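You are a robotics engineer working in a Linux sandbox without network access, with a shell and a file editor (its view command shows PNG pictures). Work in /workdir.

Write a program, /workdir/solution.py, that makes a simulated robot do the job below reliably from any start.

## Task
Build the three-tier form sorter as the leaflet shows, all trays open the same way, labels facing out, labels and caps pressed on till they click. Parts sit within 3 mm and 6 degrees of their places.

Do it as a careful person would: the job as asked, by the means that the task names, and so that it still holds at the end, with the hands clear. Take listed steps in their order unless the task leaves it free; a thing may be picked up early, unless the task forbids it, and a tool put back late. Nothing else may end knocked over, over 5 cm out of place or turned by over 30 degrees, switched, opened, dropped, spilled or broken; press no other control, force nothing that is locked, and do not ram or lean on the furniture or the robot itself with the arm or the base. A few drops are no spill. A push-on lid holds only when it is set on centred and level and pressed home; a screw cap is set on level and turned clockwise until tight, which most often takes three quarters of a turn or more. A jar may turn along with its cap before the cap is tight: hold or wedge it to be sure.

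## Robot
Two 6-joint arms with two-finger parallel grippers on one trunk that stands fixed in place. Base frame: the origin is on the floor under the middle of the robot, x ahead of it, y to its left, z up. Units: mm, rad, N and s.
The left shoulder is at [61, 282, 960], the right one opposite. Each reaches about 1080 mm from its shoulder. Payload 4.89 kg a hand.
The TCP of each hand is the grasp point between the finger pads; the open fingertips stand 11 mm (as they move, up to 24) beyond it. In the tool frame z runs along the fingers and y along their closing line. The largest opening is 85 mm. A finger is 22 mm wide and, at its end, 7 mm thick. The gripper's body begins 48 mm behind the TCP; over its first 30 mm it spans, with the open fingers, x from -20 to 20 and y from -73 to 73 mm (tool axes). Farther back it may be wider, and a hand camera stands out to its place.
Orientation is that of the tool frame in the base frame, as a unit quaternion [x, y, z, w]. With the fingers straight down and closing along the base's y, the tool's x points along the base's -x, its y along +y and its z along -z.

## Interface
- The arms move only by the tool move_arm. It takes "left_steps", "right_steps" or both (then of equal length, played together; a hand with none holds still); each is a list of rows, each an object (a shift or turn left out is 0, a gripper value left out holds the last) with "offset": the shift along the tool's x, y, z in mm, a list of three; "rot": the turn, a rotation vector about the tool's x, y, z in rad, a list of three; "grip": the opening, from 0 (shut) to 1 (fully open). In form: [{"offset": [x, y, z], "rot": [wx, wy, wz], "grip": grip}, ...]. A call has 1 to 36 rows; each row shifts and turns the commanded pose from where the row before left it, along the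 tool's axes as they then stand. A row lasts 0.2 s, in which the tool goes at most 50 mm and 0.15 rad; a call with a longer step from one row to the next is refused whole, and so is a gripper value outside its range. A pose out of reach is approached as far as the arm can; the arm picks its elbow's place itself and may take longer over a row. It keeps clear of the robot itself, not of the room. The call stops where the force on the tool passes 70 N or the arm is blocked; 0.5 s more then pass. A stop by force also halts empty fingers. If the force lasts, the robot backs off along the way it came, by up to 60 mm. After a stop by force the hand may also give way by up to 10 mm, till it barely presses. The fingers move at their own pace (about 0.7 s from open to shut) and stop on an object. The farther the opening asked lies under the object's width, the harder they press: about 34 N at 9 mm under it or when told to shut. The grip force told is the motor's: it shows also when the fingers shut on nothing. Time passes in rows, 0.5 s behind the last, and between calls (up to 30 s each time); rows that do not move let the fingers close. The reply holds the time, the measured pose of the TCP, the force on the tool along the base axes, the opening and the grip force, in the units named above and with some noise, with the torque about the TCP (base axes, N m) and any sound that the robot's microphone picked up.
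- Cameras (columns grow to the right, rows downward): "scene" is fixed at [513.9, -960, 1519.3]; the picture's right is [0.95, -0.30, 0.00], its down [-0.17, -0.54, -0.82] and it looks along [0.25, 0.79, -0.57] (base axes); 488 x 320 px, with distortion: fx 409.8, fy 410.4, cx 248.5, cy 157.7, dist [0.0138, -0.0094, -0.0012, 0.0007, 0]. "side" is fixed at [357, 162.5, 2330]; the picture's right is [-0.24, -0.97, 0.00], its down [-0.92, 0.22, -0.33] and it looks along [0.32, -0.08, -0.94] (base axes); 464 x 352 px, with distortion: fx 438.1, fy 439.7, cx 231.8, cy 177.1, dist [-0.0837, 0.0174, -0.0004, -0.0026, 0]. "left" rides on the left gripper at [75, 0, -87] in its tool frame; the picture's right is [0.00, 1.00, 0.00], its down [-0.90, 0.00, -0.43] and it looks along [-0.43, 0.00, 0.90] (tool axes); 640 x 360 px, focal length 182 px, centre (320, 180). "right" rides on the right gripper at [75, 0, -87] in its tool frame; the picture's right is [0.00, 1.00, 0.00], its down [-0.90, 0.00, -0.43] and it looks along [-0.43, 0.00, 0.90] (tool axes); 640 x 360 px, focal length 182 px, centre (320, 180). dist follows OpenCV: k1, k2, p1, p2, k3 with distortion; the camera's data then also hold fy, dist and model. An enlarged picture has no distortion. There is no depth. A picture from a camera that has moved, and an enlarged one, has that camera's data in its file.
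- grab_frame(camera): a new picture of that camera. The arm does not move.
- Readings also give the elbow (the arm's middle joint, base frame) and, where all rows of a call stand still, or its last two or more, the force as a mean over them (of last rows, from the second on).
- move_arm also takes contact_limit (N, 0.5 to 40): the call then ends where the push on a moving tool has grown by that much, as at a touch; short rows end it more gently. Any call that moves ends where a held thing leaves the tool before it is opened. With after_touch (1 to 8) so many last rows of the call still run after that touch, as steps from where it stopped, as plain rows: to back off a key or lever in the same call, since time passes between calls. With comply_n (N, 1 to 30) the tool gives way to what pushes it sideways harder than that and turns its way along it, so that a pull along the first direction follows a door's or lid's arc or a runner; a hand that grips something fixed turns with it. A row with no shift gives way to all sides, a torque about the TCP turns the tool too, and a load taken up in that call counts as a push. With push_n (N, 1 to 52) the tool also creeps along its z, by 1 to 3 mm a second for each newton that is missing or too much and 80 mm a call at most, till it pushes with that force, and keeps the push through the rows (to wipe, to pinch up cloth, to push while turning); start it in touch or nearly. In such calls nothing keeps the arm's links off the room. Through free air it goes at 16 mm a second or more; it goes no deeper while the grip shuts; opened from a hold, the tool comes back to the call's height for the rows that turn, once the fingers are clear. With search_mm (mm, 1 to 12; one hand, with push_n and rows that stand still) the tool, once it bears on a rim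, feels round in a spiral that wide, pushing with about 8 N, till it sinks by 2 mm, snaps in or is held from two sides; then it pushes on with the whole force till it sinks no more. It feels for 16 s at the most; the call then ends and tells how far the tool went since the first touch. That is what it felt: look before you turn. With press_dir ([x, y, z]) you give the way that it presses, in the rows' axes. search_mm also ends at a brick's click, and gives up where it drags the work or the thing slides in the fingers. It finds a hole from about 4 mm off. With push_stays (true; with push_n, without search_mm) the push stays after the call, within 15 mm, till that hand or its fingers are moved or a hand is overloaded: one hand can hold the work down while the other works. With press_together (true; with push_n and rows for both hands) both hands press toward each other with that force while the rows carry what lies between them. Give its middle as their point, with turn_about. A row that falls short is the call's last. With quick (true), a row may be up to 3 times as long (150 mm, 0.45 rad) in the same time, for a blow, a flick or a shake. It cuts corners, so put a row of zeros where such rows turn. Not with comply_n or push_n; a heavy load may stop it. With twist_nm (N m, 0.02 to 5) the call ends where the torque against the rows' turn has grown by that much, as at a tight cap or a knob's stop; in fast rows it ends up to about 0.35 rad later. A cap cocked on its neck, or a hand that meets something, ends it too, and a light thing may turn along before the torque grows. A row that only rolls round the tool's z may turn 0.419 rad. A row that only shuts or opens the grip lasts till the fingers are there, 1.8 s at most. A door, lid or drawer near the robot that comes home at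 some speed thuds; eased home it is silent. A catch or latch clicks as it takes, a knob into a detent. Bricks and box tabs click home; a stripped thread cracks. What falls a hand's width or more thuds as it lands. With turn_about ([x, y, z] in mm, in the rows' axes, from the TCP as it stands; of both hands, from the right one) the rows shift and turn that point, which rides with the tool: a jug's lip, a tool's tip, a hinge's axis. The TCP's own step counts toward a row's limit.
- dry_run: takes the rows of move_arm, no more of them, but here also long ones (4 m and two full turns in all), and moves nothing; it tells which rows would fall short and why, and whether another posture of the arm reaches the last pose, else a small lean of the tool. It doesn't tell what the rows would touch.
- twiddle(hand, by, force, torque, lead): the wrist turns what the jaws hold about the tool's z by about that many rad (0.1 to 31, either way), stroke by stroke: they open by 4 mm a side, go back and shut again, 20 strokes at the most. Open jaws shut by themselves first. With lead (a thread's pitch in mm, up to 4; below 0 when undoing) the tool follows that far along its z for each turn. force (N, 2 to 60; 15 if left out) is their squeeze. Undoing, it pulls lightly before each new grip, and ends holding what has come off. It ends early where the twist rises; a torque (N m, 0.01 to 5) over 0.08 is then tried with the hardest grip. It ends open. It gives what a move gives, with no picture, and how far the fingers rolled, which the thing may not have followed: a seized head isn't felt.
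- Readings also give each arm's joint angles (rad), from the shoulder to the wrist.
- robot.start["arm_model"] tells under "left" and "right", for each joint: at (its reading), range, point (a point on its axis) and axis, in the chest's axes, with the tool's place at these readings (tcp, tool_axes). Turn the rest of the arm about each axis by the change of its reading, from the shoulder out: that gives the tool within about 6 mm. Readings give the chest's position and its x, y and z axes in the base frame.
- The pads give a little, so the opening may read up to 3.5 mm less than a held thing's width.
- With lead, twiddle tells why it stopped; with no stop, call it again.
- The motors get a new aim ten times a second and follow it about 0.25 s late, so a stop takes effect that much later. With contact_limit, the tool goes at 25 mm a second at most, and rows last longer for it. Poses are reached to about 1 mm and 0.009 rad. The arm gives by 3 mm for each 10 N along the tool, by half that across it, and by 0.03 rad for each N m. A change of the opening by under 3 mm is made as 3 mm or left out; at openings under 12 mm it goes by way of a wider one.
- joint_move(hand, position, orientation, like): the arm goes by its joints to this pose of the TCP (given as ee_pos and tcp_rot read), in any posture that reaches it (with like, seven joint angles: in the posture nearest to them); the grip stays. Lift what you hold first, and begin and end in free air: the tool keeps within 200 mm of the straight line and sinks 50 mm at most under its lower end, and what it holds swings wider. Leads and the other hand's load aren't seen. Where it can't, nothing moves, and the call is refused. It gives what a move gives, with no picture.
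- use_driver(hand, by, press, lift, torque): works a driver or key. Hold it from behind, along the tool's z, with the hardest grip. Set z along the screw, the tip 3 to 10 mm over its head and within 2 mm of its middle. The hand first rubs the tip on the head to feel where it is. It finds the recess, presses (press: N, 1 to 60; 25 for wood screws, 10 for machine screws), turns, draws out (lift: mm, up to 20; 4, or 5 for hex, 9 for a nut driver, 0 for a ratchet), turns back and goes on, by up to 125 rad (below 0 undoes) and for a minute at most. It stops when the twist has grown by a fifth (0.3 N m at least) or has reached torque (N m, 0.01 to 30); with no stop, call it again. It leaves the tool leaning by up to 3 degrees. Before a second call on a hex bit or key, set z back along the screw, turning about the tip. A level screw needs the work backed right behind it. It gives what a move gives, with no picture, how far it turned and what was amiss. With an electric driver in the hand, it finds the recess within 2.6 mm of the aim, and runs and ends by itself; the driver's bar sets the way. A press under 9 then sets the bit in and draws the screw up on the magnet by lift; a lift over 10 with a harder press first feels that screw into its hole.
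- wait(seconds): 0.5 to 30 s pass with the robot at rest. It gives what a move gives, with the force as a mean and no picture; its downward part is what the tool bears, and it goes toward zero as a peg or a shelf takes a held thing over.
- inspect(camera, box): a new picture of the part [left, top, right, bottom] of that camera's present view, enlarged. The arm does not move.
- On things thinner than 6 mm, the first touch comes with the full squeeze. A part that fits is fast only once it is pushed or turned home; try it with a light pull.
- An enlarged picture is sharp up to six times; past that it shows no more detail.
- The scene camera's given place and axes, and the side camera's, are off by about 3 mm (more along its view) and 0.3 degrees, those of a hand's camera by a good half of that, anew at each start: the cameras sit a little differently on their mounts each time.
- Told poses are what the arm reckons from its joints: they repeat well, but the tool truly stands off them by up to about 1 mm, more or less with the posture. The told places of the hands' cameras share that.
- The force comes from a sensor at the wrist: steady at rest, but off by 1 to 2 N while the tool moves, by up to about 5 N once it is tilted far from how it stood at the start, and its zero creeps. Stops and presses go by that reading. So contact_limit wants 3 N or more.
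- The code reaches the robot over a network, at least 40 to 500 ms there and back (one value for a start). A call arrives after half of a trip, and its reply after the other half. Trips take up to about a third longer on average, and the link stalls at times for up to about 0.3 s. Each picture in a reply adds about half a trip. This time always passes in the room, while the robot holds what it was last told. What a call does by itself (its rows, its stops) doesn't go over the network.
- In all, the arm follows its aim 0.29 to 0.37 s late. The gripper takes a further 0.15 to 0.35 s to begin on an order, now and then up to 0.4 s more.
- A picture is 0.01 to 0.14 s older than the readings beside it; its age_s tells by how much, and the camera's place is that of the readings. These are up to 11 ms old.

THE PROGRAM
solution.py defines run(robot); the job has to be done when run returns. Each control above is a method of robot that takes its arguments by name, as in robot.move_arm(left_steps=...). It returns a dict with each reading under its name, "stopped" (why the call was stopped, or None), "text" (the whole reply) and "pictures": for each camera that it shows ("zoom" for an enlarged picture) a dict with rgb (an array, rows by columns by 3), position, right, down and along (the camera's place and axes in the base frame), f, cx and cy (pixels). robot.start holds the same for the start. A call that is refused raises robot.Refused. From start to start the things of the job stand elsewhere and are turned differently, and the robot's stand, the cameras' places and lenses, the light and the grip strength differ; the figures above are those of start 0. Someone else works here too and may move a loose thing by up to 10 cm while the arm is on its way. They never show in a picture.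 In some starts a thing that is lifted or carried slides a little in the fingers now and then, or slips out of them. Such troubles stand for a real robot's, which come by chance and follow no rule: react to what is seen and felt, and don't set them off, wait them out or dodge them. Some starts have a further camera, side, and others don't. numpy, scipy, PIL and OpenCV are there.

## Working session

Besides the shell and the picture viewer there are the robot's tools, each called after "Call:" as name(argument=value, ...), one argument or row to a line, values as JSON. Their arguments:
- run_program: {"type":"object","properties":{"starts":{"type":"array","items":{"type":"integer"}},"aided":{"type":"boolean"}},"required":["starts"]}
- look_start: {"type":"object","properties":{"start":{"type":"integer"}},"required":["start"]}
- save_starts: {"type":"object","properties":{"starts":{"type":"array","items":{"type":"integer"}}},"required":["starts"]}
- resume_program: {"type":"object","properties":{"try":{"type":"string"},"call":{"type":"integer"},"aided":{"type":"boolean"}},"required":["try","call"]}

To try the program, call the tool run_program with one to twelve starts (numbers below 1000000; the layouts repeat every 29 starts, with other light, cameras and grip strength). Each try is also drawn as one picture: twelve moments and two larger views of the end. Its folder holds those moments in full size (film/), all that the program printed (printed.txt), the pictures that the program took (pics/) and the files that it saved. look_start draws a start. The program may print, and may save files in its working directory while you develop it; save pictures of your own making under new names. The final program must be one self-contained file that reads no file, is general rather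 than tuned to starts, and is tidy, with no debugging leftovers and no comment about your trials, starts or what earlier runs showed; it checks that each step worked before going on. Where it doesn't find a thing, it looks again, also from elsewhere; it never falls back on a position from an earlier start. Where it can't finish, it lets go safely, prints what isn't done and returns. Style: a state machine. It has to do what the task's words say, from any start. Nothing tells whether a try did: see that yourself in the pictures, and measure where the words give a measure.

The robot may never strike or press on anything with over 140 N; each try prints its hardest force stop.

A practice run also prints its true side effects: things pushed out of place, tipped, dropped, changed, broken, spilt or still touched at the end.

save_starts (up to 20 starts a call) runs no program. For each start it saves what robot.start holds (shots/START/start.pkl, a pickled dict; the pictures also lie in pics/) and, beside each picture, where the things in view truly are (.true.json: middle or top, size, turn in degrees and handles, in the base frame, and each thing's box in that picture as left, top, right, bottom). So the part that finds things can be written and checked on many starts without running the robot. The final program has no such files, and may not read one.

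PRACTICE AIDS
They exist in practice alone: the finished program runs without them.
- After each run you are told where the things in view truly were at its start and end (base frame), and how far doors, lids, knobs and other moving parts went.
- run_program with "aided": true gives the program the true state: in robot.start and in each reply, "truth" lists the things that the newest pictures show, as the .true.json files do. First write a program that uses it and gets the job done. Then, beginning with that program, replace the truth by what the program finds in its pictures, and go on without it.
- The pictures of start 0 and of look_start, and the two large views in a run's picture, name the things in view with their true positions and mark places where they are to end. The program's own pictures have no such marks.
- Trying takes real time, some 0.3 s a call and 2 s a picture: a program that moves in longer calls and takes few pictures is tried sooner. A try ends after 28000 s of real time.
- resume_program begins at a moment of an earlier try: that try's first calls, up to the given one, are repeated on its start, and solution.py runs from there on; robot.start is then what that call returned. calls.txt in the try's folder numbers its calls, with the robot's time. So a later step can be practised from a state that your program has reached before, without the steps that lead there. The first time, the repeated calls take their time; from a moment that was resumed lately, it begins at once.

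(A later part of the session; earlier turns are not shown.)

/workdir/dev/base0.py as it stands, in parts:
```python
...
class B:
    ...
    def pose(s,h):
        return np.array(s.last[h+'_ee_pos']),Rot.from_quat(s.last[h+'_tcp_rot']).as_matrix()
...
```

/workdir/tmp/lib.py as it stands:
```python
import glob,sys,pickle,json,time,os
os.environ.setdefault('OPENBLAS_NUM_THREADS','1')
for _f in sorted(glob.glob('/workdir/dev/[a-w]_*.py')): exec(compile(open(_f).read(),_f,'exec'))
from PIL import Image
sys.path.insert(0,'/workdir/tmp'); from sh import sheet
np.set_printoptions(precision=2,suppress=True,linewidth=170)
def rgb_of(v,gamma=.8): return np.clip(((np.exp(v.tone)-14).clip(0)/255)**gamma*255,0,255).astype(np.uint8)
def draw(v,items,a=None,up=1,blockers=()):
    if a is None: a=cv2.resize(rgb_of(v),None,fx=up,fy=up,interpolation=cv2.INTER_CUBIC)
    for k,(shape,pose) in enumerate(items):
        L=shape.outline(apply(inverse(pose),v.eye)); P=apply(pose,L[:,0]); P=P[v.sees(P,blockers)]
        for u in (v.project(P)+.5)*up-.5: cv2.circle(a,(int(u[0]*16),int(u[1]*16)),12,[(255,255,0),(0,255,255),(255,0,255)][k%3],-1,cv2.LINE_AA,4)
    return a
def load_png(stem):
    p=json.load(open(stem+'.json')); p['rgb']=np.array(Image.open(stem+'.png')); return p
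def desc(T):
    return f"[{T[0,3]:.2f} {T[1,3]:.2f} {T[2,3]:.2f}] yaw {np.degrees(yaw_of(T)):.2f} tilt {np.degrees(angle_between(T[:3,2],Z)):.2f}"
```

```bash
cd /workdir && cat dev/j_eyes.py
```

```text
# ----------------------------------------------------------------- looking

OVERVIEWS = [((620, 230, 1050), 0.35), ((540, 190, 1130), 0.5), ((680, 260, 1100), 0.25)]
PARKING = (420, 300, 1070)
PATCHES = {"label": (9, 330, 2600), "cap": (11, 130, 1000)}


class Eyes:
    """Takes the hands' cameras to where they are needed and keeps the bench up to date."""

    def __init__(self, bench, arms, planner):
        self.bench, self.arms, self.planner = bench, arms, planner
        self.duds = []

    def view(self, arm, point=None, radius=0.0):
        picture = arm.picture(point, radius)
        hands = [(hand_shape(round(min(each.opening, 85))), each.pose) for each in self.arms]
        return View(picture, told_camera(picture) @ arm.trim, hands)

    def bring(self, arm, pose, opening=None):
        """Takes an arm to a pose by a free way."""
        if opening is not None and abs(opening - arm.opening) < 3:
            opening = None
        arm.travel(self.planner.route(arm, pose, opening), opening)

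    def park(self, arm):
        """Takes an arm out of the way; a load keeps its lean."""
        place = np.array(PARKING) * (1, arm.kinematics.side, 1)
        if np.linalg.norm(arm.pose[:3, 3] - place) > 20:
            roll = arm.kinematics.solve(arm.pose)[0][0, 5]
            upright = turn(Z * np.clip(roll, -1.5, 1.5) * -arm.kinematics.side) @ DOWN
            self.bring(arm, frame(place, upright) if arm.load is None
                       else frame(place + (190, 0, -60), arm.pose[:3, :3]))

    def look_from(self, point, distance, merit, *without):
        """Brings the handier camera to bear on a point; gives the arm, or None."""
        bodies = self.bench.solids(*without) + self.bench.backdrop
        for arm in sorted(self.arms, key=lambda each: -each.kinematics.side * point[1]):
            if arm.load is None:
                if self.planner.other(arm).load is None:
                    self.park(self.planner.other(arm))
                pose = self.planner.vantage(arm, point, distance, merit, bodies)
                if pose is not None:
                    self.bring(arm, pose)
                    return arm
        return None

    def overview(self, attempt):
        """Takes each free hand high over the table's front; gives these arms."""
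        place, pitch = OVERVIEWS[attempt % len(OVERVIEWS)]
        for arm in sorted(self.arms, key=lambda each: each.load is None):
            if arm.load is None:
                self.bring(arm, frame(np.array(place) * (1, arm.kinematics.side, 1), turn(-Y * pitch) @ DOWN), 85)
            else:
                self.park(arm)
        return [arm for arm in self.arms if arm.load is None]

    def review(self, attempt):
        """Makes sure where the tower and the loose trays stand."""
        bench = self.bench
        views = [self.view(arm) for arm in self.overview(attempt)]
        for tray in bench.trays[bench.trays.index(bench.top_tray()):]:
            if any(arm.load is tray for arm in self.arms):
                continue
            pose = tray.pose if tray.pose is None else self.refit(tray, views, (3, 3, 0.5, 0, 0, 0.02))
            if pose is None:
                level = BOARD_TOP if tray.seat is None else tray.seat[2, 3]
                pose = find_tray(tray, views, TABLE_HEIGHT + level)
            if pose is None:
                raise Setback(f"the {tray.name} is not seen")
            tray.pose, tray.sure = pose, True
            if tray.seat is not None:
                bench.move_tower(pose)

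    def survey(self, attempt):
        """Finds the table, the trays, the racks with what they hold, and the loose parts."""
        bench = self.bench
        for arm in self.overview(attempt):
            arm.calibrate()
        views = [self.view(arm) for arm in self.arms]
        bench.table = find_table(views, TABLE_HEIGHT)
        bench.ground = [(Shape([[(0, 750), (-1200, 0), (-40, 0)]], pitch=5000), bench.table)]
        bench.backdrop = find_backdrop(views, bench.table, 385)
        for part in bench.parts:
            part.pose, part.sure = None, False
        for tray, level in zip(bench.trays, TABLE_HEIGHT + np.array([0, BOARD_TOP, BOARD_TOP])):
            tray.pose, tray.sure = find_tray(tray, views, level), True
            if tray.pose is None:
                raise Setback(f"the {tray.name} is not seen")
        for side in (-1, 1):
            views += self.survey_rack(side, attempt)
        self.sight(views)
        keep('survey', part='', views=views, bodies=bench.solids(), pose=None)

    def survey_rack(self, side, attempt):
        bench, views = self.bench, []
        along, across = bench.table[:3, 0], bench.table[:3, 1]
        base = bench.trays[0].pose[:3, 3]
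        middle = base + side * 410 * across + 30 * Z
        for lean in (-0.45, 0.3):
            wanted = unit(Z + lean * along - side * 0.2 * (1 + attempt) * across)
            arm = self.look_from(middle, 280, lambda way: 6 * way @ wanted)
            if arm is not None:
                views += [self.view(arm, middle + step * along, 95) for step in (-80, 80)]
        views += [self.view(arm)] if arm is not None else []
        guess = find_rack(views, bench.table, base, side)
        if guess is None:
            raise Setback("a rack is not seen")
        rack = fit(rack_shape(side), guess, views, (4, 4, 0.3, 0, 0, 0.02), bench.solids()).pose
        bench.ground.append((rack_shape(side), rack))
        stock = [(bench.risers, frame((x, 0, RAIL_TOP + 20)), 2) for x in RAIL_RISERS]
        stock += [(bench.caps, frame((x, 0, RAIL_TOP + 7)), 2) for x in RAIL_CAPS]
        stock += [([bench.divider], flat_frame(0, -HOLDER_Y, BOARD_TOP + 20, np.pi / 2), 15)] * (side < 0)
        for parts, slot, play in stock:
            part = next((each for each in parts if each.pose is None), None)
            if part is not None:
                found = fit(part.shape, rack @ slot, views, (play, 2, 0.5, 0, 0, 0), bench.solids(), rack[:3, :3])
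                note("stock", part.name, found.pose, found.share, found.count, self.painted(part, found.pose, views))
                if found.share > 0.45 and self.painted(part, found.pose, views) > 0.6:
                    part.pose, part.sure = found.pose, True
        return views

    def painted(self, part, pose, views):
        """The share of a part's visible bulk that shows its colour."""
        if part.colour == "pale":
            return 1.0
        points = apply(pose, part.shape.points * (0.8, 0.8, 0) + 4 * Z if part in self.bench.trays
                       else 0.75 * part.shape.points)
        shown = [view.shows(part.colour, points[view.sees(points, self.bench.solids(part))]) for view in views]
        return float(np.concatenate(shown).mean()) if sum(map(len, shown)) > 5 else 0.0

    def sightings(self, part, views):
        """Places where the views show a patch like the part that no known thing accounts for."""
        bench = self.bench
        known = [apply(other.pose, other.shape.points) for other in bench.things()
                 if other.sure and (other.colour == part.colour or other is bench.divider)]
        shape, pose = bench.backdrop[1]
        known.append(apply(pose, shape.points[shape.points[:, 0] < 0] * (0, 1, 0.95) + (0, 0, 14)))
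        points = []
        for view in views:
            for uv in view.blobs(part.colour, TABLE_HEIGHT + 12, *PATCHES[part.name.split()[-1]], known):
                ray = view.rays(uv)
                point = bench.surface(view.eye, ray)
                if point is not None and point[2] > TABLE_HEIGHT - 2:
                    point = point + ray * 9 / min(ray[2], -0.3)
                    if (clearance(point[None, None], 0.0, bench.backdrop, 1.0)[0] > -12
                            and all(np.linalg.norm(point - dud) > 12 for dud in self.duds)):
                        points.append(point)
        places, points = [], np.reshape(points, (-1, 3))
        while len(points):
            near = np.linalg.norm(points[:, None] - points, axis=2) < 1.1 * part.shape.size
            group = near[near.sum(1).argmax()]
            places.append((int(group.sum()), points[group].mean(0)))
            points = points[~group]
        return places

    def sight(self, views, votes=2):
        """Gives rough places to those labels and caps that have none."""
        bench = self.bench
        for parts in [[label] for label in bench.labels] + [bench.caps]:
            if all(part.pose is not None for part in parts):
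                continue
            for count, point in self.sightings(parts[0], views):
                missing = [part for part in parts if part.pose is None]
                taken = [part.pose[:3, 3] for part in parts if part.pose is not None]
                note("sighting", parts[0].name, count, point)
                if missing and count >= votes and all(np.linalg.norm(point - other) > 15 for other in taken):
                    missing[0].pose = frame(point)

    def search(self, parts):
        """Looks for any of these parts, first where one was last seen and then all over the table."""
        bench = self.bench
        spots = level_grid(bench.table, (110, 330), np.arange(-1080, -100, 190), 10).reshape(-1, 3)
        near = [part.last_seen * (1, 1, 0) + Z * (TABLE_HEIGHT + 10) for part in parts if part.last_seen is not None]
        middle = near[0] if near else apply(bench.table, (250, -250, 0))
        for spot in near[:1] + sorted(spots, key=lambda spot: np.linalg.norm(spot - middle)):
            views = []
            for lean in (-0.35, 0.35):
                wanted = unit(Z + lean * bench.table[:3, 0] + 0.15 * np.sign(spot[1]) * Y)
                arm = self.look_from(spot, 280, lambda way: 6 * way @ wanted)
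                if arm is not None:
                    views.append(self.view(arm, spot, 135))
            self.sight(views, 1)
            keep("search", part=parts[0].name, views=views, bodies=bench.solids(), pose=None)
            if any(part.pose is not None for part in parts):
                return
        self.duds = []
        raise Setback(f"no {parts[0].name} is found")

    def examine(self, part):
        """Looks at a sighted part from several sides, till it is clear how it lies or that it isn't there."""
        bench, views, guess = self.bench, [], None
        point = part.pose[:3, 3].copy()

        def merit(way):
            apart = min([angle_between(way, view.eye - point) for view in views] + [0.9])
            sideways = 0.0 if guess is None else abs(way @ guess.pose[:3, 2])
            return 2 * apart + sideways - 2 * abs(angle_between(way, Z) - 0.62)

        for _ in range(5):
            arm = self.look_from(point, 185, merit, part)
            if arm is None:
                break
            views.append(self.view(arm, point, 62))
            if len(views) >= 3:
                guess = self.recognise(part, views)
                if guess is None or not part.doubtful:
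                    break
        keep("examine", part=part.name, point=point, views=views, bodies=bench.solids(part), pose=part.pose)
        if guess is None:
            self.duds.append(point)
            part.lose()
        self.sight(views)
        for other in bench.things():
            if not other.sure and np.linalg.norm(other.pose[:3, 3] - point) < 50:
                self.recognise(other, views)
                other.sure = other.sure and not other.doubtful

    def recognise(self, part, views):
        """Takes the pose that the views show for a sighted part; gives the Guess, or None."""
        bench, point = self.bench, part.pose[:3, 3]
        bodies = bench.solids(part)
        guess = identify(part, point, bench.levels(point[None], part)[0], views, bodies)
        if guess is None or guess.merit < 1.5:
            note("unrecognised", part.name, point, guess and guess.merit)
            part.sure = False
            return None
        pose = bench.settled(part, guess.pose)
        if part in bench.labels:
            facing = label_facing(part, pose, views, bodies)
            pose, part.doubtful = (pose, True) if facing is None else (facing, False)
        else:
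            square = np.abs(pose[2, :3]).max() > 0.9999
            part.doubtful = guess.margin < 0.12 or not (square or part.laid_out)
        part.pose, part.sure = pose, True
        note("recognised", part.name, part.pose, guess.merit, guess.margin, guess.flat, part.doubtful)
        return guess

    def refit(self, part, views, spread):
        """Fits a part where it is thought to be; gives the pose, or None if it isn't there."""
        found = fit(part.shape, part.pose, views, spread, self.bench.solids(part))
        painted = self.painted(part, found.pose, views)
        note("refit", part.name, found.pose[:3, 3] - part.pose[:3, 3], rotvec(found.pose[:3, :3] @ part.pose[:3, :3].T), found.share, found.count, painted)
        keep("refit", part=part.name, views=views, prior=part.pose, pose=found.pose, bodies=self.bench.solids(part))
        return found.pose if found.share > 0.35 and found.count > 12 and painted > 0.4 else None

    def line_up(self, arm, support, from_aside):
        """Looks at the arm's load over its seat, and gives the pose of the tray that takes it.

        A tray hides its seat from the hand that holds it, so then the other hand looks.
        """
        part, spread = arm.load, (3, 3, 1, 0.004, 0.004, 0.015)
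        close, found = [], None
        if part not in self.bench.trays:
            whole = self.view(arm)
            close = [self.view(arm, part.pose[:3, 3] - Z * (0.4 * part.kind.entry + 5), part.shape.size + 16)]
            found = self.refit(support, [whole, *close], spread)
        if part in self.bench.trays or (from_aside and found is not None):
            aside = self.side_views(arm)
            seen = self.refit(support, aside, spread)
            if seen is not None:
                found = seen if found is None else found
                for view in aside:
                    view.move(found @ inverse(seen) @ view.camera)
                close += aside
        if found is None:
            raise Setback(f"the {support.name} is not where it was")
        self.in_hand(arm, close)
        return found

    def side_views(self, arm):
        """What the other hand sees of this arm's load and of what lies under it."""
        part, along = arm.load, self.bench.table[:3, 0]
        across = -arm.kinematics.side * self.bench.table[:3, 1]
        tray = part in self.bench.trays
        point = part.pose[:3, 3] + (90 * across - 15 * Z) * tray
        wanted = unit(across + 0.8 * Z - 0.3 * along)
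        helper = self.look_from(point, 240, lambda way: 5 * way @ wanted, part)
        if helper is None:
            return []
        if tray:
            return [self.view(helper, point - 30 * across + step * along, 85) for step in (-55, 55)]
        return [self.view(helper), self.view(helper, point, part.shape.size + 25)]

    def in_hand(self, arm, views):
        """Brings the hold on the arm's load up to date with what the views show."""
        part = arm.load
        pose, pads = arm.pose @ inverse(arm.hold), apply(arm.pose, (0, 0, finger_tip(arm.opening) - 8))
        play, droop = (1.5, 0.03) if part in self.bench.trays else (0.3, 0.01)
        close, wide = (fit(part.shape, pose, views, spread, self.bench.solids(part), arm.pose[:3, :3], pads) for spread in
                       ((1.2, play, 1.2, droop, 0.05, 0.01), (8, play, 8, droop, 0.3, 0.02)))
        found = wide if wide.share > close.share + 0.15 else close
        D = inverse(arm.pose) @ found.pose @ arm.hold
        note("in hand", part.name, D[:3, 3], rotvec(D[:3, :3]), close.share, wide.share, found.count)
        keep("hand", part=part.name, views=views, prior=pose, pose=found.pose, bodies=[], tool=arm.pose)
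        if found.share < 0.35:
            raise Setback(f"the {part.name} is not seen in the hand")
        part.pose, arm.hold = found.pose, inverse(found.pose) @ arm.pose
```

```bash
cd /workdir && cat dev/k_work.py dev/z_dev.py; cat tmp/kv.py tmp/fake.py tmp/sub.py
```

```text
# ------------------------------------------------------- the state machine

HOVER = 45.0
MOST_SETBACKS, MOST_MOVES, MOST_SEARCHES = 8, 12, 10


class Builder:
    """Works through the leaflet. Each state is a method that returns the next state."""

    def __init__(self, robot):
        self.robot = robot
        self.bench = Bench()
        self.arms = [Arm(robot, hand) for hand in HANDS]
        self.planner = Planner(self.bench, self.arms)
        self.eyes = Eyes(self.bench, self.arms, self.planner)
        self.todo = list(self.bench.steps)
        self.setbacks = self.moves = self.searches = self.tries = 0
        self.part = self.move = self.origin = self.place = None

    def run(self, state):
        while state is not None:
            checkpoint(self, state)
            try:
                state = state()
            except (Setback, self.robot.Refused) as setback:
                print(f"Setback: {setback}")
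                note("SETBACK", setback)
                self.setbacks += 1
                state = self.recover if self.setbacks <= MOST_SETBACKS else self.give_up

    def survey(self):
        self.eyes.survey(self.setbacks)
        self.bench.trays[0].seat, self.setbacks = np.eye(4), 0
        return self.choose

    def choose(self):
        """Picks the part for the next step and plans its next move."""
        if not self.todo:
            return self.finish
        if self.moves > MOST_MOVES or self.searches > MOST_SEARCHES:
            return self.give_up
        bench, step = self.bench, self.todo[0]
        goal = bench.goal(step)
        known = [part for part in step.choices if part.seat is None and part.pose is not None]
        if not known:
            return self.search
        aside = goal[:3, 3] + 4 * (goal[1, 3] - bench.trays[0].pose[1, 3]) * Y
        for self.part in sorted(known, key=lambda part: np.linalg.norm(part.pose[:3, 3] - aside)):
            part = self.part
            if not part.sure:
                return self.examine
            move = None if part.doubtful else self.planner.plan(part, goal)
            if move is None or move.risk > 4:
                for other in bench.things():
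                    if not other.sure and gap_between(other.pose, part.pose)[0] < 50 + other.shape.size:
                        self.part = other
                        return self.examine
                if part.shape.size < 40 and (move is None or not part.laid_out):
                    rough = self.planner.fishing(part)
                    if move is None or (rough is not None and rough.risk < move.risk - 2.5):
                        move = rough
            if move is not None:
                note("move", step.name, move.arm.hand, move.risk, move.width, move.final, move.pick, move.place)
                self.move, self.tries = move, 0
                self.moves += 1
                return self.fetch
        for part in known:
            part.sure = part in bench.trays
        raise Setback(f"no way is found to take the {step.name}")

    def search(self):
        self.searches += 1
        missing = [part for part in self.todo[0].choices if part.pose is None]
        if missing[0] in self.bench.trays:
            self.eyes.review(self.searches)
        else:
            self.eyes.search(missing)
        return self.choose

    def examine(self):
        self.eyes.examine(self.part)
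        return self.choose

    def fetch(self):
        """Looks at the part once more from right over it, grips it and lifts it."""
        part, move, arm = self.part, self.move, self.move.arm
        large, rough = part.shape.size > 50, move.place is None
        spare = self.planner.spare(move.pick, move.width, self.bench.obstacles(part), 24)
        opening = min(move.width + max(spare, move.spare), 85)
        self.eyes.park(self.planner.other(arm))
        self.eyes.bring(arm, raised(move.pick, HOVER), opening)
        view = self.eyes.view(arm, None if large else part.pose[:3, 3], part.shape.size + 14)
        upright_rod = len(part.shape.rods) == len(part.shape.pieces) and abs(part.pose[2, 2]) > 0.99
        found = self.eyes.refit(part, [view], (3, 3, 0.4, 0.005, 0.005, 0.02 if large else 0.1 * (not upright_rod)))
        if found is None and not (part.doubtful and self.eyes.painted(part, part.pose, [view]) > 0.7):
            part.sure = False
            raise Setback(f"the {part.name} is not where it was")
        found = part.pose if found is None else found
        pick, part.pose, self.origin = found @ inverse(part.pose) @ move.pick, found, found
        arm.go(raised(pick, 22))
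        met = arm.feel(pick, 8)
        miss = inverse(pick) @ arm.pose
        if not met:
            arm.grip(0)
        note("gripped", met, miss[:3, 3], rotvec(miss[:3, :3]), arm.opening, arm.force)
        if met or abs(arm.opening - move.width) > (7 if rough else 1.8):
            self.planner.misses.append(move.pick)
            part.sure = False
            arm.grip(opening)
            arm.go(raised(pick, HOVER))
            raise Setback(f"the {part.name} was not gripped as meant")
        arm.load, arm.hold = part, move.hold @ frame(miss[:3, 3] * (1, 0, 1), turn(Y * rotvec(miss[:3, :3])))
        arm.go(shifted(arm.pose, Z * 35))
        return self.lay_out if rough else self.carry

    def carry(self):
        """Brings the part over its place and looks at both."""
        part, move, arm, step = self.part, self.move, self.move.arm, self.todo[0]
        self.eyes.park(self.planner.other(arm))
        place = self.planner.placing(arm, [self.bench.goal(step) if move.final else move.place])
        if place is None:
            return self.lay_out
        above = Z * (part.kind.entry + 12 if move.final else 25)
        self.eyes.bring(arm, shifted(place, above) @ arm.hold)
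        if move.final:
            found = self.eyes.line_up(arm, step.support, self.tries > 0)
            place = found @ inverse(step.support.pose) @ place
            self.bench.move_tower(found)
        else:
            self.eyes.in_hand(arm, [self.eyes.view(arm, place[:3, 3] + 0.6 * above, part.shape.size + 16)])
        self.place = self.planner.placing(arm, [place]) if self.planner.gaps(
            arm, (place @ arm.hold)[None], hand_balls(round(arm.opening)))[0] < -1 else place
        if self.place is None:
            return self.lay_out
        return self.insert if move.final else self.set_down

    def insert(self):
        """Lowers the part into its seat, feeling for the way in where it bears too early."""
        part, arm = self.part, self.move.arm
        tool, entry = self.place @ arm.hold, part.kind.entry
        self.eyes.bring(arm, shifted(tool, Z * (entry + 4)))
        note("over", arm.pose[:3, 3] - tool[:3, 3], rotvec(arm.pose[:3, :3] @ tool[:3, :3].T), arm.force)
        arm.clicked = False
        touched = arm.feel(shifted(tool, -8 * Z), 6)
        note("down", touched, arm.pose[:3, 3] - tool[:3, 3], rotvec(arm.pose[:3, :3] @ tool[:3, :3].T), arm.force)
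        if touched and arm.pose[2, 3] - tool[2, 3] > 3.5:
            arm.push(10, 3, search_mm=4)
            note("searched", arm.pose[:3, 3] - tool[:3, 3], arm.force)
        if not arm.clicked and not (touched and arm.pose[2, 3] - tool[2, 3] < 0.55 * entry):
            arm.go(frame(arm.pose[:3, 3] * (1, 1, 0) + Z * (tool[2, 3] + entry + 12), arm.pose[:3, :3]))
            raise Setback(f"the {part.name} does not go in")
        self.let_go(arm)
        part.pose = self.place
        return self.check

    def lay_out(self):
        """Takes the load to where it can be let go: into the open, or a large part back where it came from."""
        part, arm = self.part, self.move.arm
        small = part in self.bench.labels + self.bench.caps
        self.place = None if small else self.planner.placing(arm, [self.origin])
        if self.place is None:
            self.place = self.planner.laying(arm)
        if self.place is None:
            raise Setback(f"no room is found for the {part.name}")
        self.move = self.move._replace(place=None, final=False)
        self.eyes.bring(arm, shifted(self.place, Z * (part.kind.entry + 12)) @ arm.hold)
        return self.set_down

    def set_down(self):
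        """Lowers the part till it bears, and lets go."""
        part, arm = self.part, self.move.arm
        tool, rough = self.place @ arm.hold, self.move.place is None
        arm.go(shifted(tool, Z * (part.kind.entry + 4 if rough else 4)))
        touched = arm.feel(shifted(tool, -12 * Z), 4)
        note("down", touched, arm.pose[:3, 3] - tool[:3, 3], rotvec(arm.pose[:3, :3] @ tool[:3, :3].T), arm.force)
        self.let_go(arm)
        part.laid_out = True
        if not rough:
            part.pose = self.place
        part.sure = part in self.bench.trays or not (rough or len(part.shape.rods))
        return self.choose

    def let_go(self, arm):
        part, arm.load = arm.load, None
        arm.grip(arm.opening + self.planner.spare(arm.pose, arm.opening, self.bench.obstacles(part), 16))
        arm.go(raised(arm.pose, HOVER))

    def check(self):
        """Looks whether the part sits in its seat."""
        part, arm = self.part, self.move.arm
        large = part.shape.size > 50
        view = self.eyes.view(arm, None if large else part.pose[:3, 3], part.shape.size + 14)
        found = self.eyes.refit(part, [view], (1.5, 1.5, 2.5, 0.03, 0.03, 0.02))
        if found is None or np.abs(apply(found, part.shape.points) - apply(part.pose, part.shape.points)).max() > 5:
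            part.sure = False
            raise Setback(f"the {part.name} is not seen in its seat")
        if part in self.bench.labels + self.bench.caps and not arm.clicked:
            return self.press
        return self.tick

    def press(self):
        """Presses a label or a cap with the shut fingertips, harder each time, till it clicks."""
        part = self.part
        top, bodies = apply(part.pose, Z * part.shape.most[2]), self.bench.obstacles(part)
        tool, cost, arm = min(((*self.planner.pressing(arm, top, bodies), arm) for arm in self.arms),
                              key=lambda option: option[1] + 0.5 * (option[2] is not self.move.arm))
        note("press", arm.hand, tool, cost)
        self.eyes.park(self.planner.other(arm))
        self.eyes.bring(arm, shifted(tool, 20 * Z), 0)
        arm.grip(0)
        arm.clicked = False
        touched = arm.feel(shifted(tool, -4 * Z), 4)
        note("touch", touched, arm.pose[:3, 3] - tool[:3, 3], arm.force)
        for force in (18, 30, 42, 52, 52):
            if arm.clicked or not touched:
                break
            stopped = arm.push(force, 5)
            note("pushed", force, arm.pose[:3, 3] - tool[:3, 3], arm.force, arm.clicked, stopped)
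        arm.go(shifted(tool, 35 * Z))
        if not arm.clicked:
            part.sure = False
            raise Setback(f"the {part.name} does not click")
        return self.tick

    def tick(self):
        step = self.todo.pop(0)
        self.part.pose, self.part.seat = self.bench.goal(step), step.seat
        self.setbacks = self.moves = self.searches = 0
        self.eyes.duds = []
        print(f"Done: {step.name}")
        return self.choose

    def recover(self):
        """Takes stock after a setback and goes on from how things stand."""
        if self.bench.trays[0].seat is None:
            return self.survey
        for arm in self.arms:
            if arm.load is not None:
                arm.grip(0)
                if arm.opening < 1.5:
                    print(f"The {arm.load.name} has slipped out of the {arm.hand} hand")
                    arm.load.lose()
                    arm.load, self.eyes.duds = None, []
        self.tries += 1
        if self.move is None or self.move.arm.load is None:
            self.eyes.review(self.setbacks - 1)
            return self.choose
        if self.tries > 1:
            self.eyes.review(self.setbacks - 1)
        return self.carry if self.move.place is not None and self.tries <= 3 else self.lay_out

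    def finish(self):
        for arm in self.arms:
            self.eyes.park(arm)

    def give_up(self):
        print("Not done:", ", ".join(step.name for step in self.todo))


# ---- development only
import pickle, os, json, time
np.set_printoptions(precision=2, suppress=True, linewidth=200)
DEV = dict(calls=0, kept=0, clock=0.0)
def _fmt(x):
    if isinstance(x, np.ndarray):
        if x.shape == (4, 4): return f"<{x[0,3]:.1f} {x[1,3]:.1f} {x[2,3]:.1f} x{x[:3,0].round(2)} z{x[:3,2].round(2)}>"
        return str(x.round(3 if np.abs(x).max() < .2 else 1).tolist()).replace(',', '')
    if isinstance(x, (float, np.floating)): return f"{x:.2f}"
    return str(x)
def note(*a):
    open('log.txt', 'a').write(f"{DEV['calls']:4d} " + ' '.join(map(_fmt, a)) + '\n')
def _slim(v):
    return dict(jpg=cv2.imencode('.png', np.clip(np.exp(v.tone) - 14, 0, 255).round().astype(np.uint8))[1] if not hasattr(v, 'raw') else cv2.imencode('.png', v.raw)[1], f=v.f, cx=v.cx + .5, cy=v.cy + .5, camera=v.camera, blockers=[_body(b) for b in v.blockers])
def _body(b): return (dict(b[0].__dict__), b[1])
def keep(tag, **kw):
    kw['views'] = [_slim(v) for v in kw['views']]; kw['bodies'] = [_body(b) for b in kw['bodies']]
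    pickle.dump(kw, open(f"k{DEV['calls']:04d}_{tag}.pkl", 'wb'))
_vi = View.__init__
def _vinit(s, picture, *a):
    s.raw = np.ascontiguousarray(np.asarray(picture['rgb'])[..., :3]).round().clip(0, 255).astype(np.uint8); _vi(s, picture, *a)
View.__init__ = _vinit
class Counted:
    def __init__(s, r): s._r = r; s.start = r.start; s.Refused = r.Refused
    def __getattr__(s, n):
        f = getattr(s._r, n)
        def g(**kw):
            DEV['calls'] += 1
            r = f(**kw); DEV['clock'] = r.get('clock', DEV['clock']); DEV['last'] = r
            extra = {k: v for k, v in r.items() if v and k not in ('text', 'pictures', 'truth', 'clock') and not k.startswith(('left', 'right', 'chest', 'stopped in'))}
            if extra and n == 'move_arm': note('   reply', extra)
            return r
        return g
def _dump(o, b):
    if isinstance(o, Part): return ('P', b.bench.parts.index(o))
    if isinstance(o, Arm): return ('A', b.arms.index(o))
    if isinstance(o, Step): return ('S', o.name)
    if isinstance(o, Shape): return ('H', dict(o.__dict__))
    if isinstance(o, Move): return ('M', [_dump(x, b) for x in o])
    if type(o) is list: return ('L', [_dump(x, b) for x in o])
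    if type(o) is tuple: return ('T', [_dump(x, b) for x in o])
    return ('V', o)
def _load(t, b):
    k, o = t
    if k == 'H': s = Shape.__new__(Shape); s.__dict__.update(o); return s
    if k in 'LTM': o = [_load(x, b) for x in o]
    return dict(P=lambda: b.bench.parts[o], A=lambda: b.arms[o], S=lambda: next(s for s in b.bench.steps if s.name == o), M=lambda: Move(*o), T=lambda: tuple(o)).get(k, lambda: o)()
SKIP = ('bench', 'arms', 'planner', 'eyes', 'robot', 'kinematics', 'kind', 'shape', 'steps', 'parts')
def _objs(b): return [b, b.bench, b.eyes, *b.arms, *b.bench.parts]
def checkpoint(b, state):
    note('==', state.__name__, f"t={DEV['clock']:.0f} cpu={time.process_time():.0f}")
    pickle.dump(dict(state=state.__name__, start={k: v for k, v in b.arms[0].robot.start.items() if k != 'pictures'} | {'pictures': {k: dict(p, rgb=np.zeros(p['rgb'].shape[:2] + (0,))) for k, p in b.arms[0].robot.start['pictures'].items()}},
                     objs=[{k: _dump(v, b) for k, v in o.__dict__.items() if k not in SKIP} for o in _objs(b)]), open(f"c{DEV['calls']:04d}.pkl", 'wb'))
    if DEV.get('until') and DEV['until'](b, state): raise SystemExit
def restore(robot, path):
    c = pickle.load(open(path, 'rb')); robot.start = c['start']; b = Builder(robot)
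    for o, d in zip(_objs(b), c['objs']): o.__dict__.update({k: _load(v, b) for k, v in d.items()})
    return b, getattr(b, c['state'])
def run(robot):
    robot = Counted(robot)
    if RESUME:
        DEV['calls'] = int(RESUME[-8:-4]); b, state = restore(robot, RESUME)
    else:
        b = Builder(robot); state = b.survey
    try:
        if 'experiment' in globals(): state = experiment(b, state)
        b.run(state)
    except SystemExit: pass
exec(open('/workdir/tmp/fake.py').read())
def note(*a): pass
def keep(*a,**k): pass
def _shape(b):
    s=Shape.__new__(Shape); s.__dict__.update(b[0]); return (s,b[1])
def kload(f):
    k=pickle.load(open(f,'rb'))
    k['views']=[View(dict(v,rgb=cv2.imdecode(v['jpg'],1)),v['camera'],[_shape(b) for b in v['blockers']]) for v in k['views']]
    k['bodies']=[_shape(b) for b in k['bodies']]; return k
def shape_of(name):
    return {'label':LABEL_SHAPE,'cap':CAP_SHAPE,'riser':RISER_SHAPE,'divider':DIVIDER_SHAPE,'tray':TOP_TRAY if 'red' in name else PLAIN_TRAY}[name.split()[-1]]
def kims(f,crop=False):
    k=kload(f); out=[]
    for v in k['views']:
        a=draw(v,[(shape_of(k['part']),k['pose'])] if k['pose'] is not None else [],blockers=k['bodies'])
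        cv2.putText(a,f.split('/')[-2][4:]+' '+os.path.basename(f)[:-4],(135 if crop else 3,14),0,.5,(255,255,255),1)
        out.append(a[:,130:510] if crop else a)
    return out
if __name__=='__main__':
    a=sys.argv[1:]; crop=a[0]=='-c'; a=a[crop:]
    sheet([i for f in a for i in kims(f,crop)],'tmp/a.png',5 if crop else 3,320 if crop else 533)
exec(open('/workdir/tmp/lib.py').read())
class FakeRobot:
    def __init__(s,n): s.start=pickle.load(open(f'/workdir/shots/{n}/start.pkl','rb'))
def truth(n):
    T={}
    for f in glob.glob(f'/workdir/shots/{n}/pics/*.true.json'):
        for t in json.load(open(f))['things']: T[(t['name'],tuple(t['centre']))]=t
    return list(T.values())
def why(pl,p,pose=None):
    b=pl.bench; k=p.kind; B=b.obstacles(p); pose=p.pose if pose is None else pose
    tools=((pose@k.turns)[:,None]@k.holds).reshape(-1,4,4); W=np.tile(np.rint(k.widths),len(k.turns))
    h=pl.hand_costs(tools,W,B,SPARE); h0=pl.hand_costs(tools,W,b.ground[:1],SPARE); print('   hand ok',np.isfinite(h).sum(),'table only',np.isfinite(h0).sum(),'in table frame',(inverse(b.table)@pose)[:3,3].round())
    for a in pl.arms:
        q,room=a.kinematics.solve(tools); ok=np.isfinite(h0)&(room>.04)
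        print('   ',a.hand,'reach',ok.sum(),'and hand',(ok&np.isfinite(h)).sum())
        for j,(sh,P) in enumerate(B):
            if ok.any():
                n1=(clearance(*a.link_balls(q[ok]),[(sh,P)],30.)<=0).sum(); n2=(~np.isfinite(pl.hand_costs(tools[ok],W[ok],[(sh,P)],SPARE))).sum()
                if n1 or n2: print('      body',j,apply(P,sh.middle).round(),round(sh.size),'links',n1,'hand',n2)
def why2(pl,p,goal):
    b=pl.bench; k=p.kind; B=b.obstacles(p)
    c,t=pl.hold_costs(k,p.pose,k.holds,k.widths,B); ok=np.isfinite(c); print('   first',ok.sum(1))
    C=np.array([pl.hold_costs(k,s,k.holds,k.widths,B)[0] for s in pl.stages(p)]); L=pl.hold_costs(k,goal,k.holds,k.widths,B)[0]
    print('   last',np.isfinite(L).sum(1),'stage&first',np.isfinite(C+c).any((1,2)).reshape(3,-1,12).sum(2).tolist(),'stage&last',np.isfinite(C+L).any((1,2)).reshape(3,-1,12).sum(2).tolist())
def sub(f,*pairs):
    s=open(f).read()
    for a,b in zip(pairs[::2],pairs[1::2]):
        assert s.count(a)==1,(f,a,s.count(a))
        s=s.replace(a,b)
    open(f,'w').write(s)
```

```bash
cd /workdir && ls runs/020_start15 | head -30; ls runs/020_start15 | wc -l; cat tmp/lib.py; for s in 0 1 2 3 6 9 15 23; do echo "--- $s"; cat runs/020_start$s/printed.txt | grep -v '^Done' | sort | uniq -c | sort -rn | head -8; done
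```

```text
c0000.pkl
c0025.pkl
c0033.pkl
c0039.pkl
c0042.pkl
c0046.pkl
c0052.pkl
c0056.pkl
c0060.pkl
c0061.pkl
c0068.pkl
c0076.pkl
c0080.pkl
c0084.pkl
c0085.pkl
c0092.pkl
c0095.pkl
c0099.pkl
c0100.pkl
c0107.pkl
c0111.pkl
c0115.pkl
c0116.pkl
c0124.pkl
c0128.pkl
c0132.pkl
c0133.pkl
c0140.pkl
c0144.pkl
c0148.pkl
113
import glob,sys,pickle,json,time,os
os.environ.setdefault('OPENBLAS_NUM_THREADS','1')
for _f in sorted(glob.glob('/workdir/dev/[a-w]_*.py')): exec(compile(open(_f).read(),_f,'exec'))
from PIL import Image
sys.path.insert(0,'/workdir/tmp'); from sh import sheet
np.set_printoptions(precision=2,suppress=True,linewidth=170)
def rgb_of(v,gamma=.8): return np.clip(((np.exp(v.tone)-14).clip(0)/255)**gamma*255,0,255).astype(np.uint8)
def draw(v,items,a=None,up=1,blockers=()):
    if a is None: a=cv2.resize(rgb_of(v),None,fx=up,fy=up,interpolation=cv2.INTER_CUBIC)
    for k,(shape,pose) in enumerate(items):
        L=shape.outline(apply(inverse(pose),v.eye)); P=apply(pose,L[:,0]); P=P[v.sees(P,blockers)]
        for u in (v.project(P)+.5)*up-.5: cv2.circle(a,(int(u[0]*16),int(u[1]*16)),12,[(255,255,0),(0,255,255),(255,0,255)][k%3],-1,cv2.LINE_AA,4)
    return a
def load_png(stem):
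    p=json.load(open(stem+'.json')); p['rgb']=np.array(Image.open(stem+'.png')); return p
def desc(T):
    return f"[{T[0,3]:.2f} {T[1,3]:.2f} {T[2,3]:.2f}] yaw {np.degrees(yaw_of(T)):.2f} tilt {np.degrees(angle_between(T[:3,2],Z)):.2f}"
--- 0
      3 Setback: no way is found to take the front right cap on the red tray
      1 The green tray has slipped out of the left hand
      1 The cap has slipped out of the right hand
      1 Setback: the right arm fell short: stopped in row 19 (right hand): the held thing left the tool; the commanded pose is now the measured one
      1 Setback: the left arm fell short: stopped in row 4 (left hand): the held thing left the tool; the commanded pose is now the measured one
      1 Not done: front right cap on the red tray
--- 1
      1 Not done: front right cap on the red tray
--- 2
      9 Setback: no riser is found
      3 Setback: the left arm fell short: None
      2 Setback: the riser is not seen in the hand
      1 The riser has slipped out of the left hand
      1 Setback: the left arm fell short: stopped in row 8 (left hand): the held thing left the tool; the commanded pose is now the measured one
      1 Setback: the left arm fell short: stopped in row 2 (left hand): the force on the tool passed its limit at 77 N (the readings are from after the stop); the commanded pose is now the measured one
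      1 Setback: the left arm fell short: stopped in row 1 (left hand): the force on the tool passed its limit at 72 N (the readings are from after the stop); the commanded pose is now the measured one
      1 Not done: front right riser on the green tray, red tray, divider, red label, rear left cap on the red tray, rear right cap on the red tray, front left cap on the red tray, front right cap on the red tray
--- 3
      8 Setback: no divider is found
      1 The divider has slipped out of the right hand
      1 Setback: the right arm fell short: stopped in row 4 (right hand): the held thing left the tool; the commanded pose is now the measured one
      1 Not done: divider, red label, rear left cap on the red tray, rear right cap on the red tray, front left cap on the red tray, front right cap on the red tray
--- 6
      9 Setback: no riser is found
      1 The riser has slipped out of the right hand
      1 Setback: the right arm fell short: stopped in row 9 (right hand): the held thing left the tool; the commanded pose is now the measured one
      1 Not done: front right riser on the green tray, red tray, divider, red label, rear left cap on the red tray, rear right cap on the red tray, front left cap on the red tray, front right cap on the red tray
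--- 9
      9 Setback: no riser is found
      1 The riser has slipped out of the right hand
      1 The blue label has slipped out of the right hand
      1 Setback: the right arm fell short: stopped in row 20 (right hand): the held thing left the tool; the commanded pose is now the measured one
      1 Setback: the right arm fell short: stopped in row 15 (right hand): the held thing left the tool; the commanded pose is now the measured one
      1 Not done: front right riser on the green tray, red tray, divider, red label, rear left cap on the red tray, rear right cap on the red tray, front left cap on the red tray, front right cap on the red tray
--- 15
      5 Setback: the left arm fell short: None
      4 Setback: the green label does not go in
      1 Not done: green label, rear left riser on the green tray, rear right riser on the green tray, front left riser on the green tray, front right riser on the green tray, red tray, divider, red label, rear left cap on the red tray, rear right cap on the red tray, front left cap on the red tray, front right cap on the red tray
--- 23
      2 The cap has slipped out of the right hand
      1 Setback: the right arm fell short: stopped in row 32 (right hand): the held thing left the tool; the commanded pose is now the measured one
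      1 Setback: the right arm fell short: stopped in row 14 (right hand): the held thing left the tool; the commanded pose is now the measured one
      1 Setback: the cap is not where it was
      1 Not done: front right cap on the red tray
```

```bash
cd /workdir && awk '$1>=125 && $1<=200' runs/020_start15/log.txt | cut -c1-230 | head -90
```

```text
 128 refit blue tray [-0.1 -0.3 -0.4] [-0.001 -0.001 0.0] 0.84 348 1.00
 128 in hand riser [0.3 -0.1 0.4] [0.005 0.002 0.001] 0.64 0.63 99
 128 == insert t=250 cpu=20
 129 over [0.5 -0.6 17.5] [-0.004 0.001 0.001] [-0.5 0.4 -1.6]
 130    reply {'stopped': "stopped in row 2 (left hand): the force on the tool changed by as much as was asked; the commanded pose now lies on the row's line, as far along as the tool got"}
 130 down True [-0.1 0.3 -0.1] [-0.004 0.001 0.001] [-1.1 0.4 -0.6]
 132 == check t=257 cpu=20
 133 refit riser [-0.4 -0.2 0.7] [0.001 0.0 -0.0] 0.89 109 1.00
 133 == tick t=257 cpu=20
 133 == choose t=257 cpu=20
 133 plan green tray 0.71 0.07 0.79 0.65
 133 move green tray left 0.71 3.00 True <816.1 352.1 782.4 x[-0.99 -0.11  0.  ] z[-0.  0. -1.]> <861.8 34.6 816.0 x[-1.  0.  0.] z[0. 0. 1.]>
 133 == fetch t=257 cpu=20
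 136 refit green tray [1.4 -0.1 0.1] [-0.004 0.001 0.003] 0.81 401 1.00
 139 gripped False [0.6 0.3 0.5] [0.0 -0.002 0.0] 3.50 [-0.7 0.0 -0.1]
 140 == carry t=272 cpu=21
 144 refit blue tray [1.1 0.3 -1.6] [0.001 0.001 0.001] 0.90 286 0.99
 144 in hand green tray [0.3 0.0 -0.1] [-0.008 0.002 -0.0] 0.76 0.77 500
 144 == insert t=280 cpu=21
 145 over [0.6 -0.2 18.2] [0.0 0.002 -0.0] [-0.1 1.3 -3.5]
 146    reply {'stopped': "stopped in row 2 (left hand): the force on the tool changed by as much as was asked; the commanded pose now lies on the row's line, as far along as the tool got"}
 146 down True [-0.0 -0.1 0.5] [-0.002 0.002 -0.0] [-0.2 0.5 -1.4]
 148 == check t=288 cpu=21
 149 refit green tray [0.4 -0.6 0.9] [-0.009 -0.001 0.003] 0.81 441 1.00
 149 == tick t=288 cpu=21
 149 == choose t=288 cpu=21
 149 == examine t=288 cpu=21
 156 recognised green label <670.0 465.9 753.8 x[-0.  0.  1.] z[-0.28  0.96 -0.  ]> 2.70 0.91 True True
 158 recognised green label <669.9 465.6 753.8 x[-0. -0.  1.] z[ 0.29 -0.96 -0.  ]> 2.68 0.86 True False
 158 == choose t=315 cpu=26
 158 plan green label 2.87 7.65 inf 2.32
 158 move green label left 2.87 57.60 False <670.2 464.4 775.7 x[-0.28  0.94  0.2 ] z[-0.06  0.19 -0.98]> <683.4 316.8 753.8 x[0. 0. 1.] z[-0.84 -0.54  0.  ]>
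 158 == fetch t=315 cpu=33
 160 refit green label [-0.067 -0.102 -0.008] [0.002 0.0 -0.008] 0.83 97 1.00
 163 gripped False [0.1 0.0 -0.5] [0.001 -0.001 0.004] 58.10 [0.6 0.4 0.1]
 164 == carry t=337 cpu=34
 166 in hand green label [1.1 -0.0 0.8] [-0.002 -0.052 0.001] 0.92 0.93 97
 166 == set_down t=342 cpu=34
 168    reply {'stopped': "stopped in row 2 (left hand): the force on the tool changed by as much as was asked; the commanded pose now lies on the row's line, as far along as the tool got"}
 168 down True [1.1 0.1 -0.3] [-0.002 0.002 -0.001] [0.0 0.2 -0.2]
 170 == choose t=349 cpu=34
 170 plan green label 3.58 0.81 4.39 2.33
 170 move green label left 3.58 57.60 True <671.9 309.4 772.5 x[0.47 0.3  0.83] z[ 0.7   0.45 -0.56]> <978.4 34.4 842.0 x[-1.  0.  0.] z[0. 0. 1.]>
 170 == fetch t=349 cpu=34
 172 refit green label [1.2 0.4 -0.2] [0.0 -0.001 -0.0] 0.85 74 1.00
 175 gripped False [-0.4 -0.2 0.2] [-0.007 0.001 -0.002] 58.10 [-1.5 -1.4 -1.5]
 176 == carry t=360 cpu=34
 179 refit green tray [-1.0 -0.5 0.1] [-0.0 0.0 0.002] 0.67 397 1.00
 179 in hand green label [-0.5 0.0 1.3] [0.002 -0.015 -0.003] 0.92 0.88 97
 179 == insert t=367 cpu=35
 180 over [0.2 -0.4 13.8] [0.001 -0.001 0.002] [-0.9 -0.4 -0.4]
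 181    reply {'stopped': "stopped in row 2 (left hand): the force on the tool changed by as much as was asked; the commanded pose now lies on the row's line, as far along as the tool got"}
 181 down True [-0.1 -0.5 9.6] [0.001 -0.003 0.002] [-1.1 -0.7 0.1]
 182    reply {'the left tool went since the first touch': [-1.6, 3.7, -2.0]}
 182 searched [-1.5 3.1 7.4] [-1.0 -3.1 7.0]
 184 SETBACK the green label does not go in
 184 == recover t=391 cpu=35
 185 == carry t=392 cpu=35
 188 refit green tray [3.8 0.5 0.6] [-0.001 -0.001 0.01] 0.47 408 1.00
 191 refit green tray [2.5 2.7 1.0] [-0.002 0.0 0.002] 0.43 417 1.00
 191 in hand green label [1.4 -0.0 -0.0] [-0.002 -0.072 0.0] 0.88 0.87 169
 191 == insert t=399 cpu=35
 192 over [-0.1 -0.5 13.8] [-0.001 -0.003 -0.0] [-0.9 0.0 -1.7]
 193    reply {'stopped': "stopped in row 2 (left hand): the force on the tool changed by as much as was asked; the commanded pose now lies on the row's line, as far along as the tool got"}
 193 down True [0.2 -0.5 7.8] [-0.001 -0.005 -0.0] [-0.8 -0.4 -0.4]
 194    reply {'the left tool went since the first touch': [2.3, 3.5, -0.1]}
 194 searched [2.5 2.8 7.5] [-3.1 -2.4 6.7]
 196 SETBACK the green label does not go in
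 196 == recover t=423 cpu=36
 200 refit green tray [3.4 2.7 0.1] [0.0 0.0 -0.009] 0.60 556 1.00
 200 refit red tray [-2.8 0.2 -0.1] [-0.0 0.0 0.001] 0.86 627 1.00
 200 == carry t=433 cpu=36
```

```bash
cd /workdir && cat > tmp/lg.sh <<'E'
#!/bin/bash
# lg.sh run from to
awk -v a=$2 -v b=$3 '$1>=a && $1<=b' /workdir/runs/$1/log.txt | grep -v "force on the tool changed by" | sed -e 's/ cpu=[0-9]*//' -e 's/; the commanded pose.*//' -e 's/  */ /g' | cut -c1-${4:-190}
E
chmod +x tmp/lg.sh; tmp/lg.sh 020_start2 195 262 | grep -v '== '
```

```text
 195 down True [0.4 0.0 -0.6] [0.006 -0.002 -0.0] [1.0 -0.5 1.1]
 197 plan green label 3.64 1.14 4.79 2.33
 197 move green label left 3.64 57.60 True <695.2 291.4 772.5 x[0.49 0.26 0.83] z[ 0.73 0.39 -0.56]> <661.7 -15.3 842.0 x[1. 0.01 0. ] z[0. 0. 1.]>
 199 refit green label [1.2 0.4 0.2] [0.0 -0.0 0.001] 0.87 97 1.00
 202 gripped False [-0.014 -0.178 -0.053] [-0.002 -0.005 -0.0] 58.10 [0.8 0.1 -1.9]
 206 refit green tray [-0.6 -0.3 0.2] [-0.001 0.001 -0.002] 0.72 400 1.00
 206 in hand green label [0.8 0.0 -0.2] [-0.002 -0.044 0.002] 0.95 0.95 97
 207 over [-0.1 0.0 15.0] [0.004 -0.001 0.003] [-0.4 -0.5 0.3]
 208 down True [-1.0 0.3 0.4] [0.0 0.003 0.005] [-0.3 -1.0 -1.4]
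 211 refit green label [0.3 -0.3 0.2] [0.004 0.025 0.003] 0.95 98 1.00
 211 plan riser 0.91 0.16 1.08 0.74
 211 move rear left riser on the green tray left 0.91 14.00 True <735.1 368.7 799.4 x[-0.21 -0.98 0. ] z[-0. -0. -1.]> <865.8 77.5 872.0 x[1. 0.01 0. ] z[0. 0. 1.]>
 215 refit riser [-0.1 0.6 0.1] [-0.0 -0.001 0.0] 0.71 106 1.00
 218 gripped False [0.7 0.1 -0.6] [0.001 -0.003 -0.002] 13.50 [0.6 -0.2 -0.1]
 223 refit green tray [0.2 -4.8 1.3] [-0.002 -0.002 -0.014] 0.47 411 0.95
 223 in hand riser [1.0 0.0 0.3] [0.001 0.001 0.0] 0.38 0.38 28
 225 SETBACK the left arm fell short: None
 228 reply {'stopped': 'stopped in row 1 (left hand): the force on the tool passed its limit at 72 N (the readings are from after the stop)
 228 SETBACK the left arm fell short: stopped in row 1 (left hand): the force on the tool passed its limit at 72 N (the readings are from after the stop)
 229 reply {'stops so far': '1, the hardest at 72 N'}
 230 reply {'stops so far': '1, the hardest at 72 N'}
 231 reply {'stops so far': '1, the hardest at 72 N'}
 232 reply {'stops so far': '1, the hardest at 72 N'}
 233 refit green tray [2.7 1.9 0.1] [0.0 0.0 0.004] 0.84 540 0.99
 233 refit red tray [0.7 0.5 -0.0] [-0.0 0.0 -0.005] 0.85 677 1.00
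 234 reply {'stops so far': '1, the hardest at 72 N'}
 235 reply {'stops so far': '1, the hardest at 72 N'}
 237 refit green tray [3.2 -2.8 0.4] [-0.001 -0.002 -0.036] 0.76 372 0.98
 238 reply {'stops so far': '1, the hardest at 72 N'}
 239 reply {'stops so far': '1, the hardest at 72 N'}
 241 refit green tray [1.0 -3.4 0.4] [0.001 -0.0 -0.026] 0.54 386 0.95
 241 in hand riser [0.1 0.0 0.6] [0.002 -0.057 0.0] 0.34 0.48 89
 241 SETBACK the riser is not seen in the hand
 242 reply {'stops so far': '1, the hardest at 72 N'}
 243 reply {'stops so far': '1, the hardest at 72 N'}
 244 reply {'stops so far': '1, the hardest at 72 N'}
 245 refit green tray [0.8 -1.1 -0.1] [0.0 0.0 -0.016] 0.82 543 1.00
 245 refit red tray [-1.2 -0.5 -0.1] [0.0 -0.0 0.001] 0.79 666 1.00
 246 reply {'stops so far': '1, the hardest at 72 N'}
 247 reply {'stops so far': '1, the hardest at 72 N'}
 248 reply {'stops so far': '1, the hardest at 72 N'}
 250 refit green tray [2.1 -3.0 1.0] [-0.0 -0.001 -0.023] 0.81 416 1.00
 251 reply {'stops so far': '1, the hardest at 72 N'}
 253 refit green tray [1.2 -2.0 0.1] [0.003 0.0 -0.031] 0.77 387 0.97
 253 in hand riser [0.9 -0.1 0.9] [0.001 0.031 -0.0] 0.24 0.37 98
 253 SETBACK the riser is not seen in the hand
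 254 reply {'stops so far': '1, the hardest at 72 N'}
 255 reply {'stops so far': '1, the hardest at 72 N'}
 256 reply {'stops so far': '1, the hardest at 72 N'}
 257 reply {'stops so far': '1, the hardest at 72 N'}
 258 refit green tray [0.3 -0.4 0.0] [0.0 -0.0 -0.005] 0.82 522 0.98
 258 refit red tray [0.3 -0.1 -0.1] [-0.0 -0.0 0.001] 0.85 671 1.00
 259 reply {'stops so far': '1, the hardest at 72 N'}
 260 reply {'stops so far': '1, the hardest at 72 N'}
 260 SETBACK the left arm fell short: None
 261 reply {'stops so far': '1, the hardest at 72 N'}
 262 reply {'stops so far': '1, the hardest at 72 N'}
```

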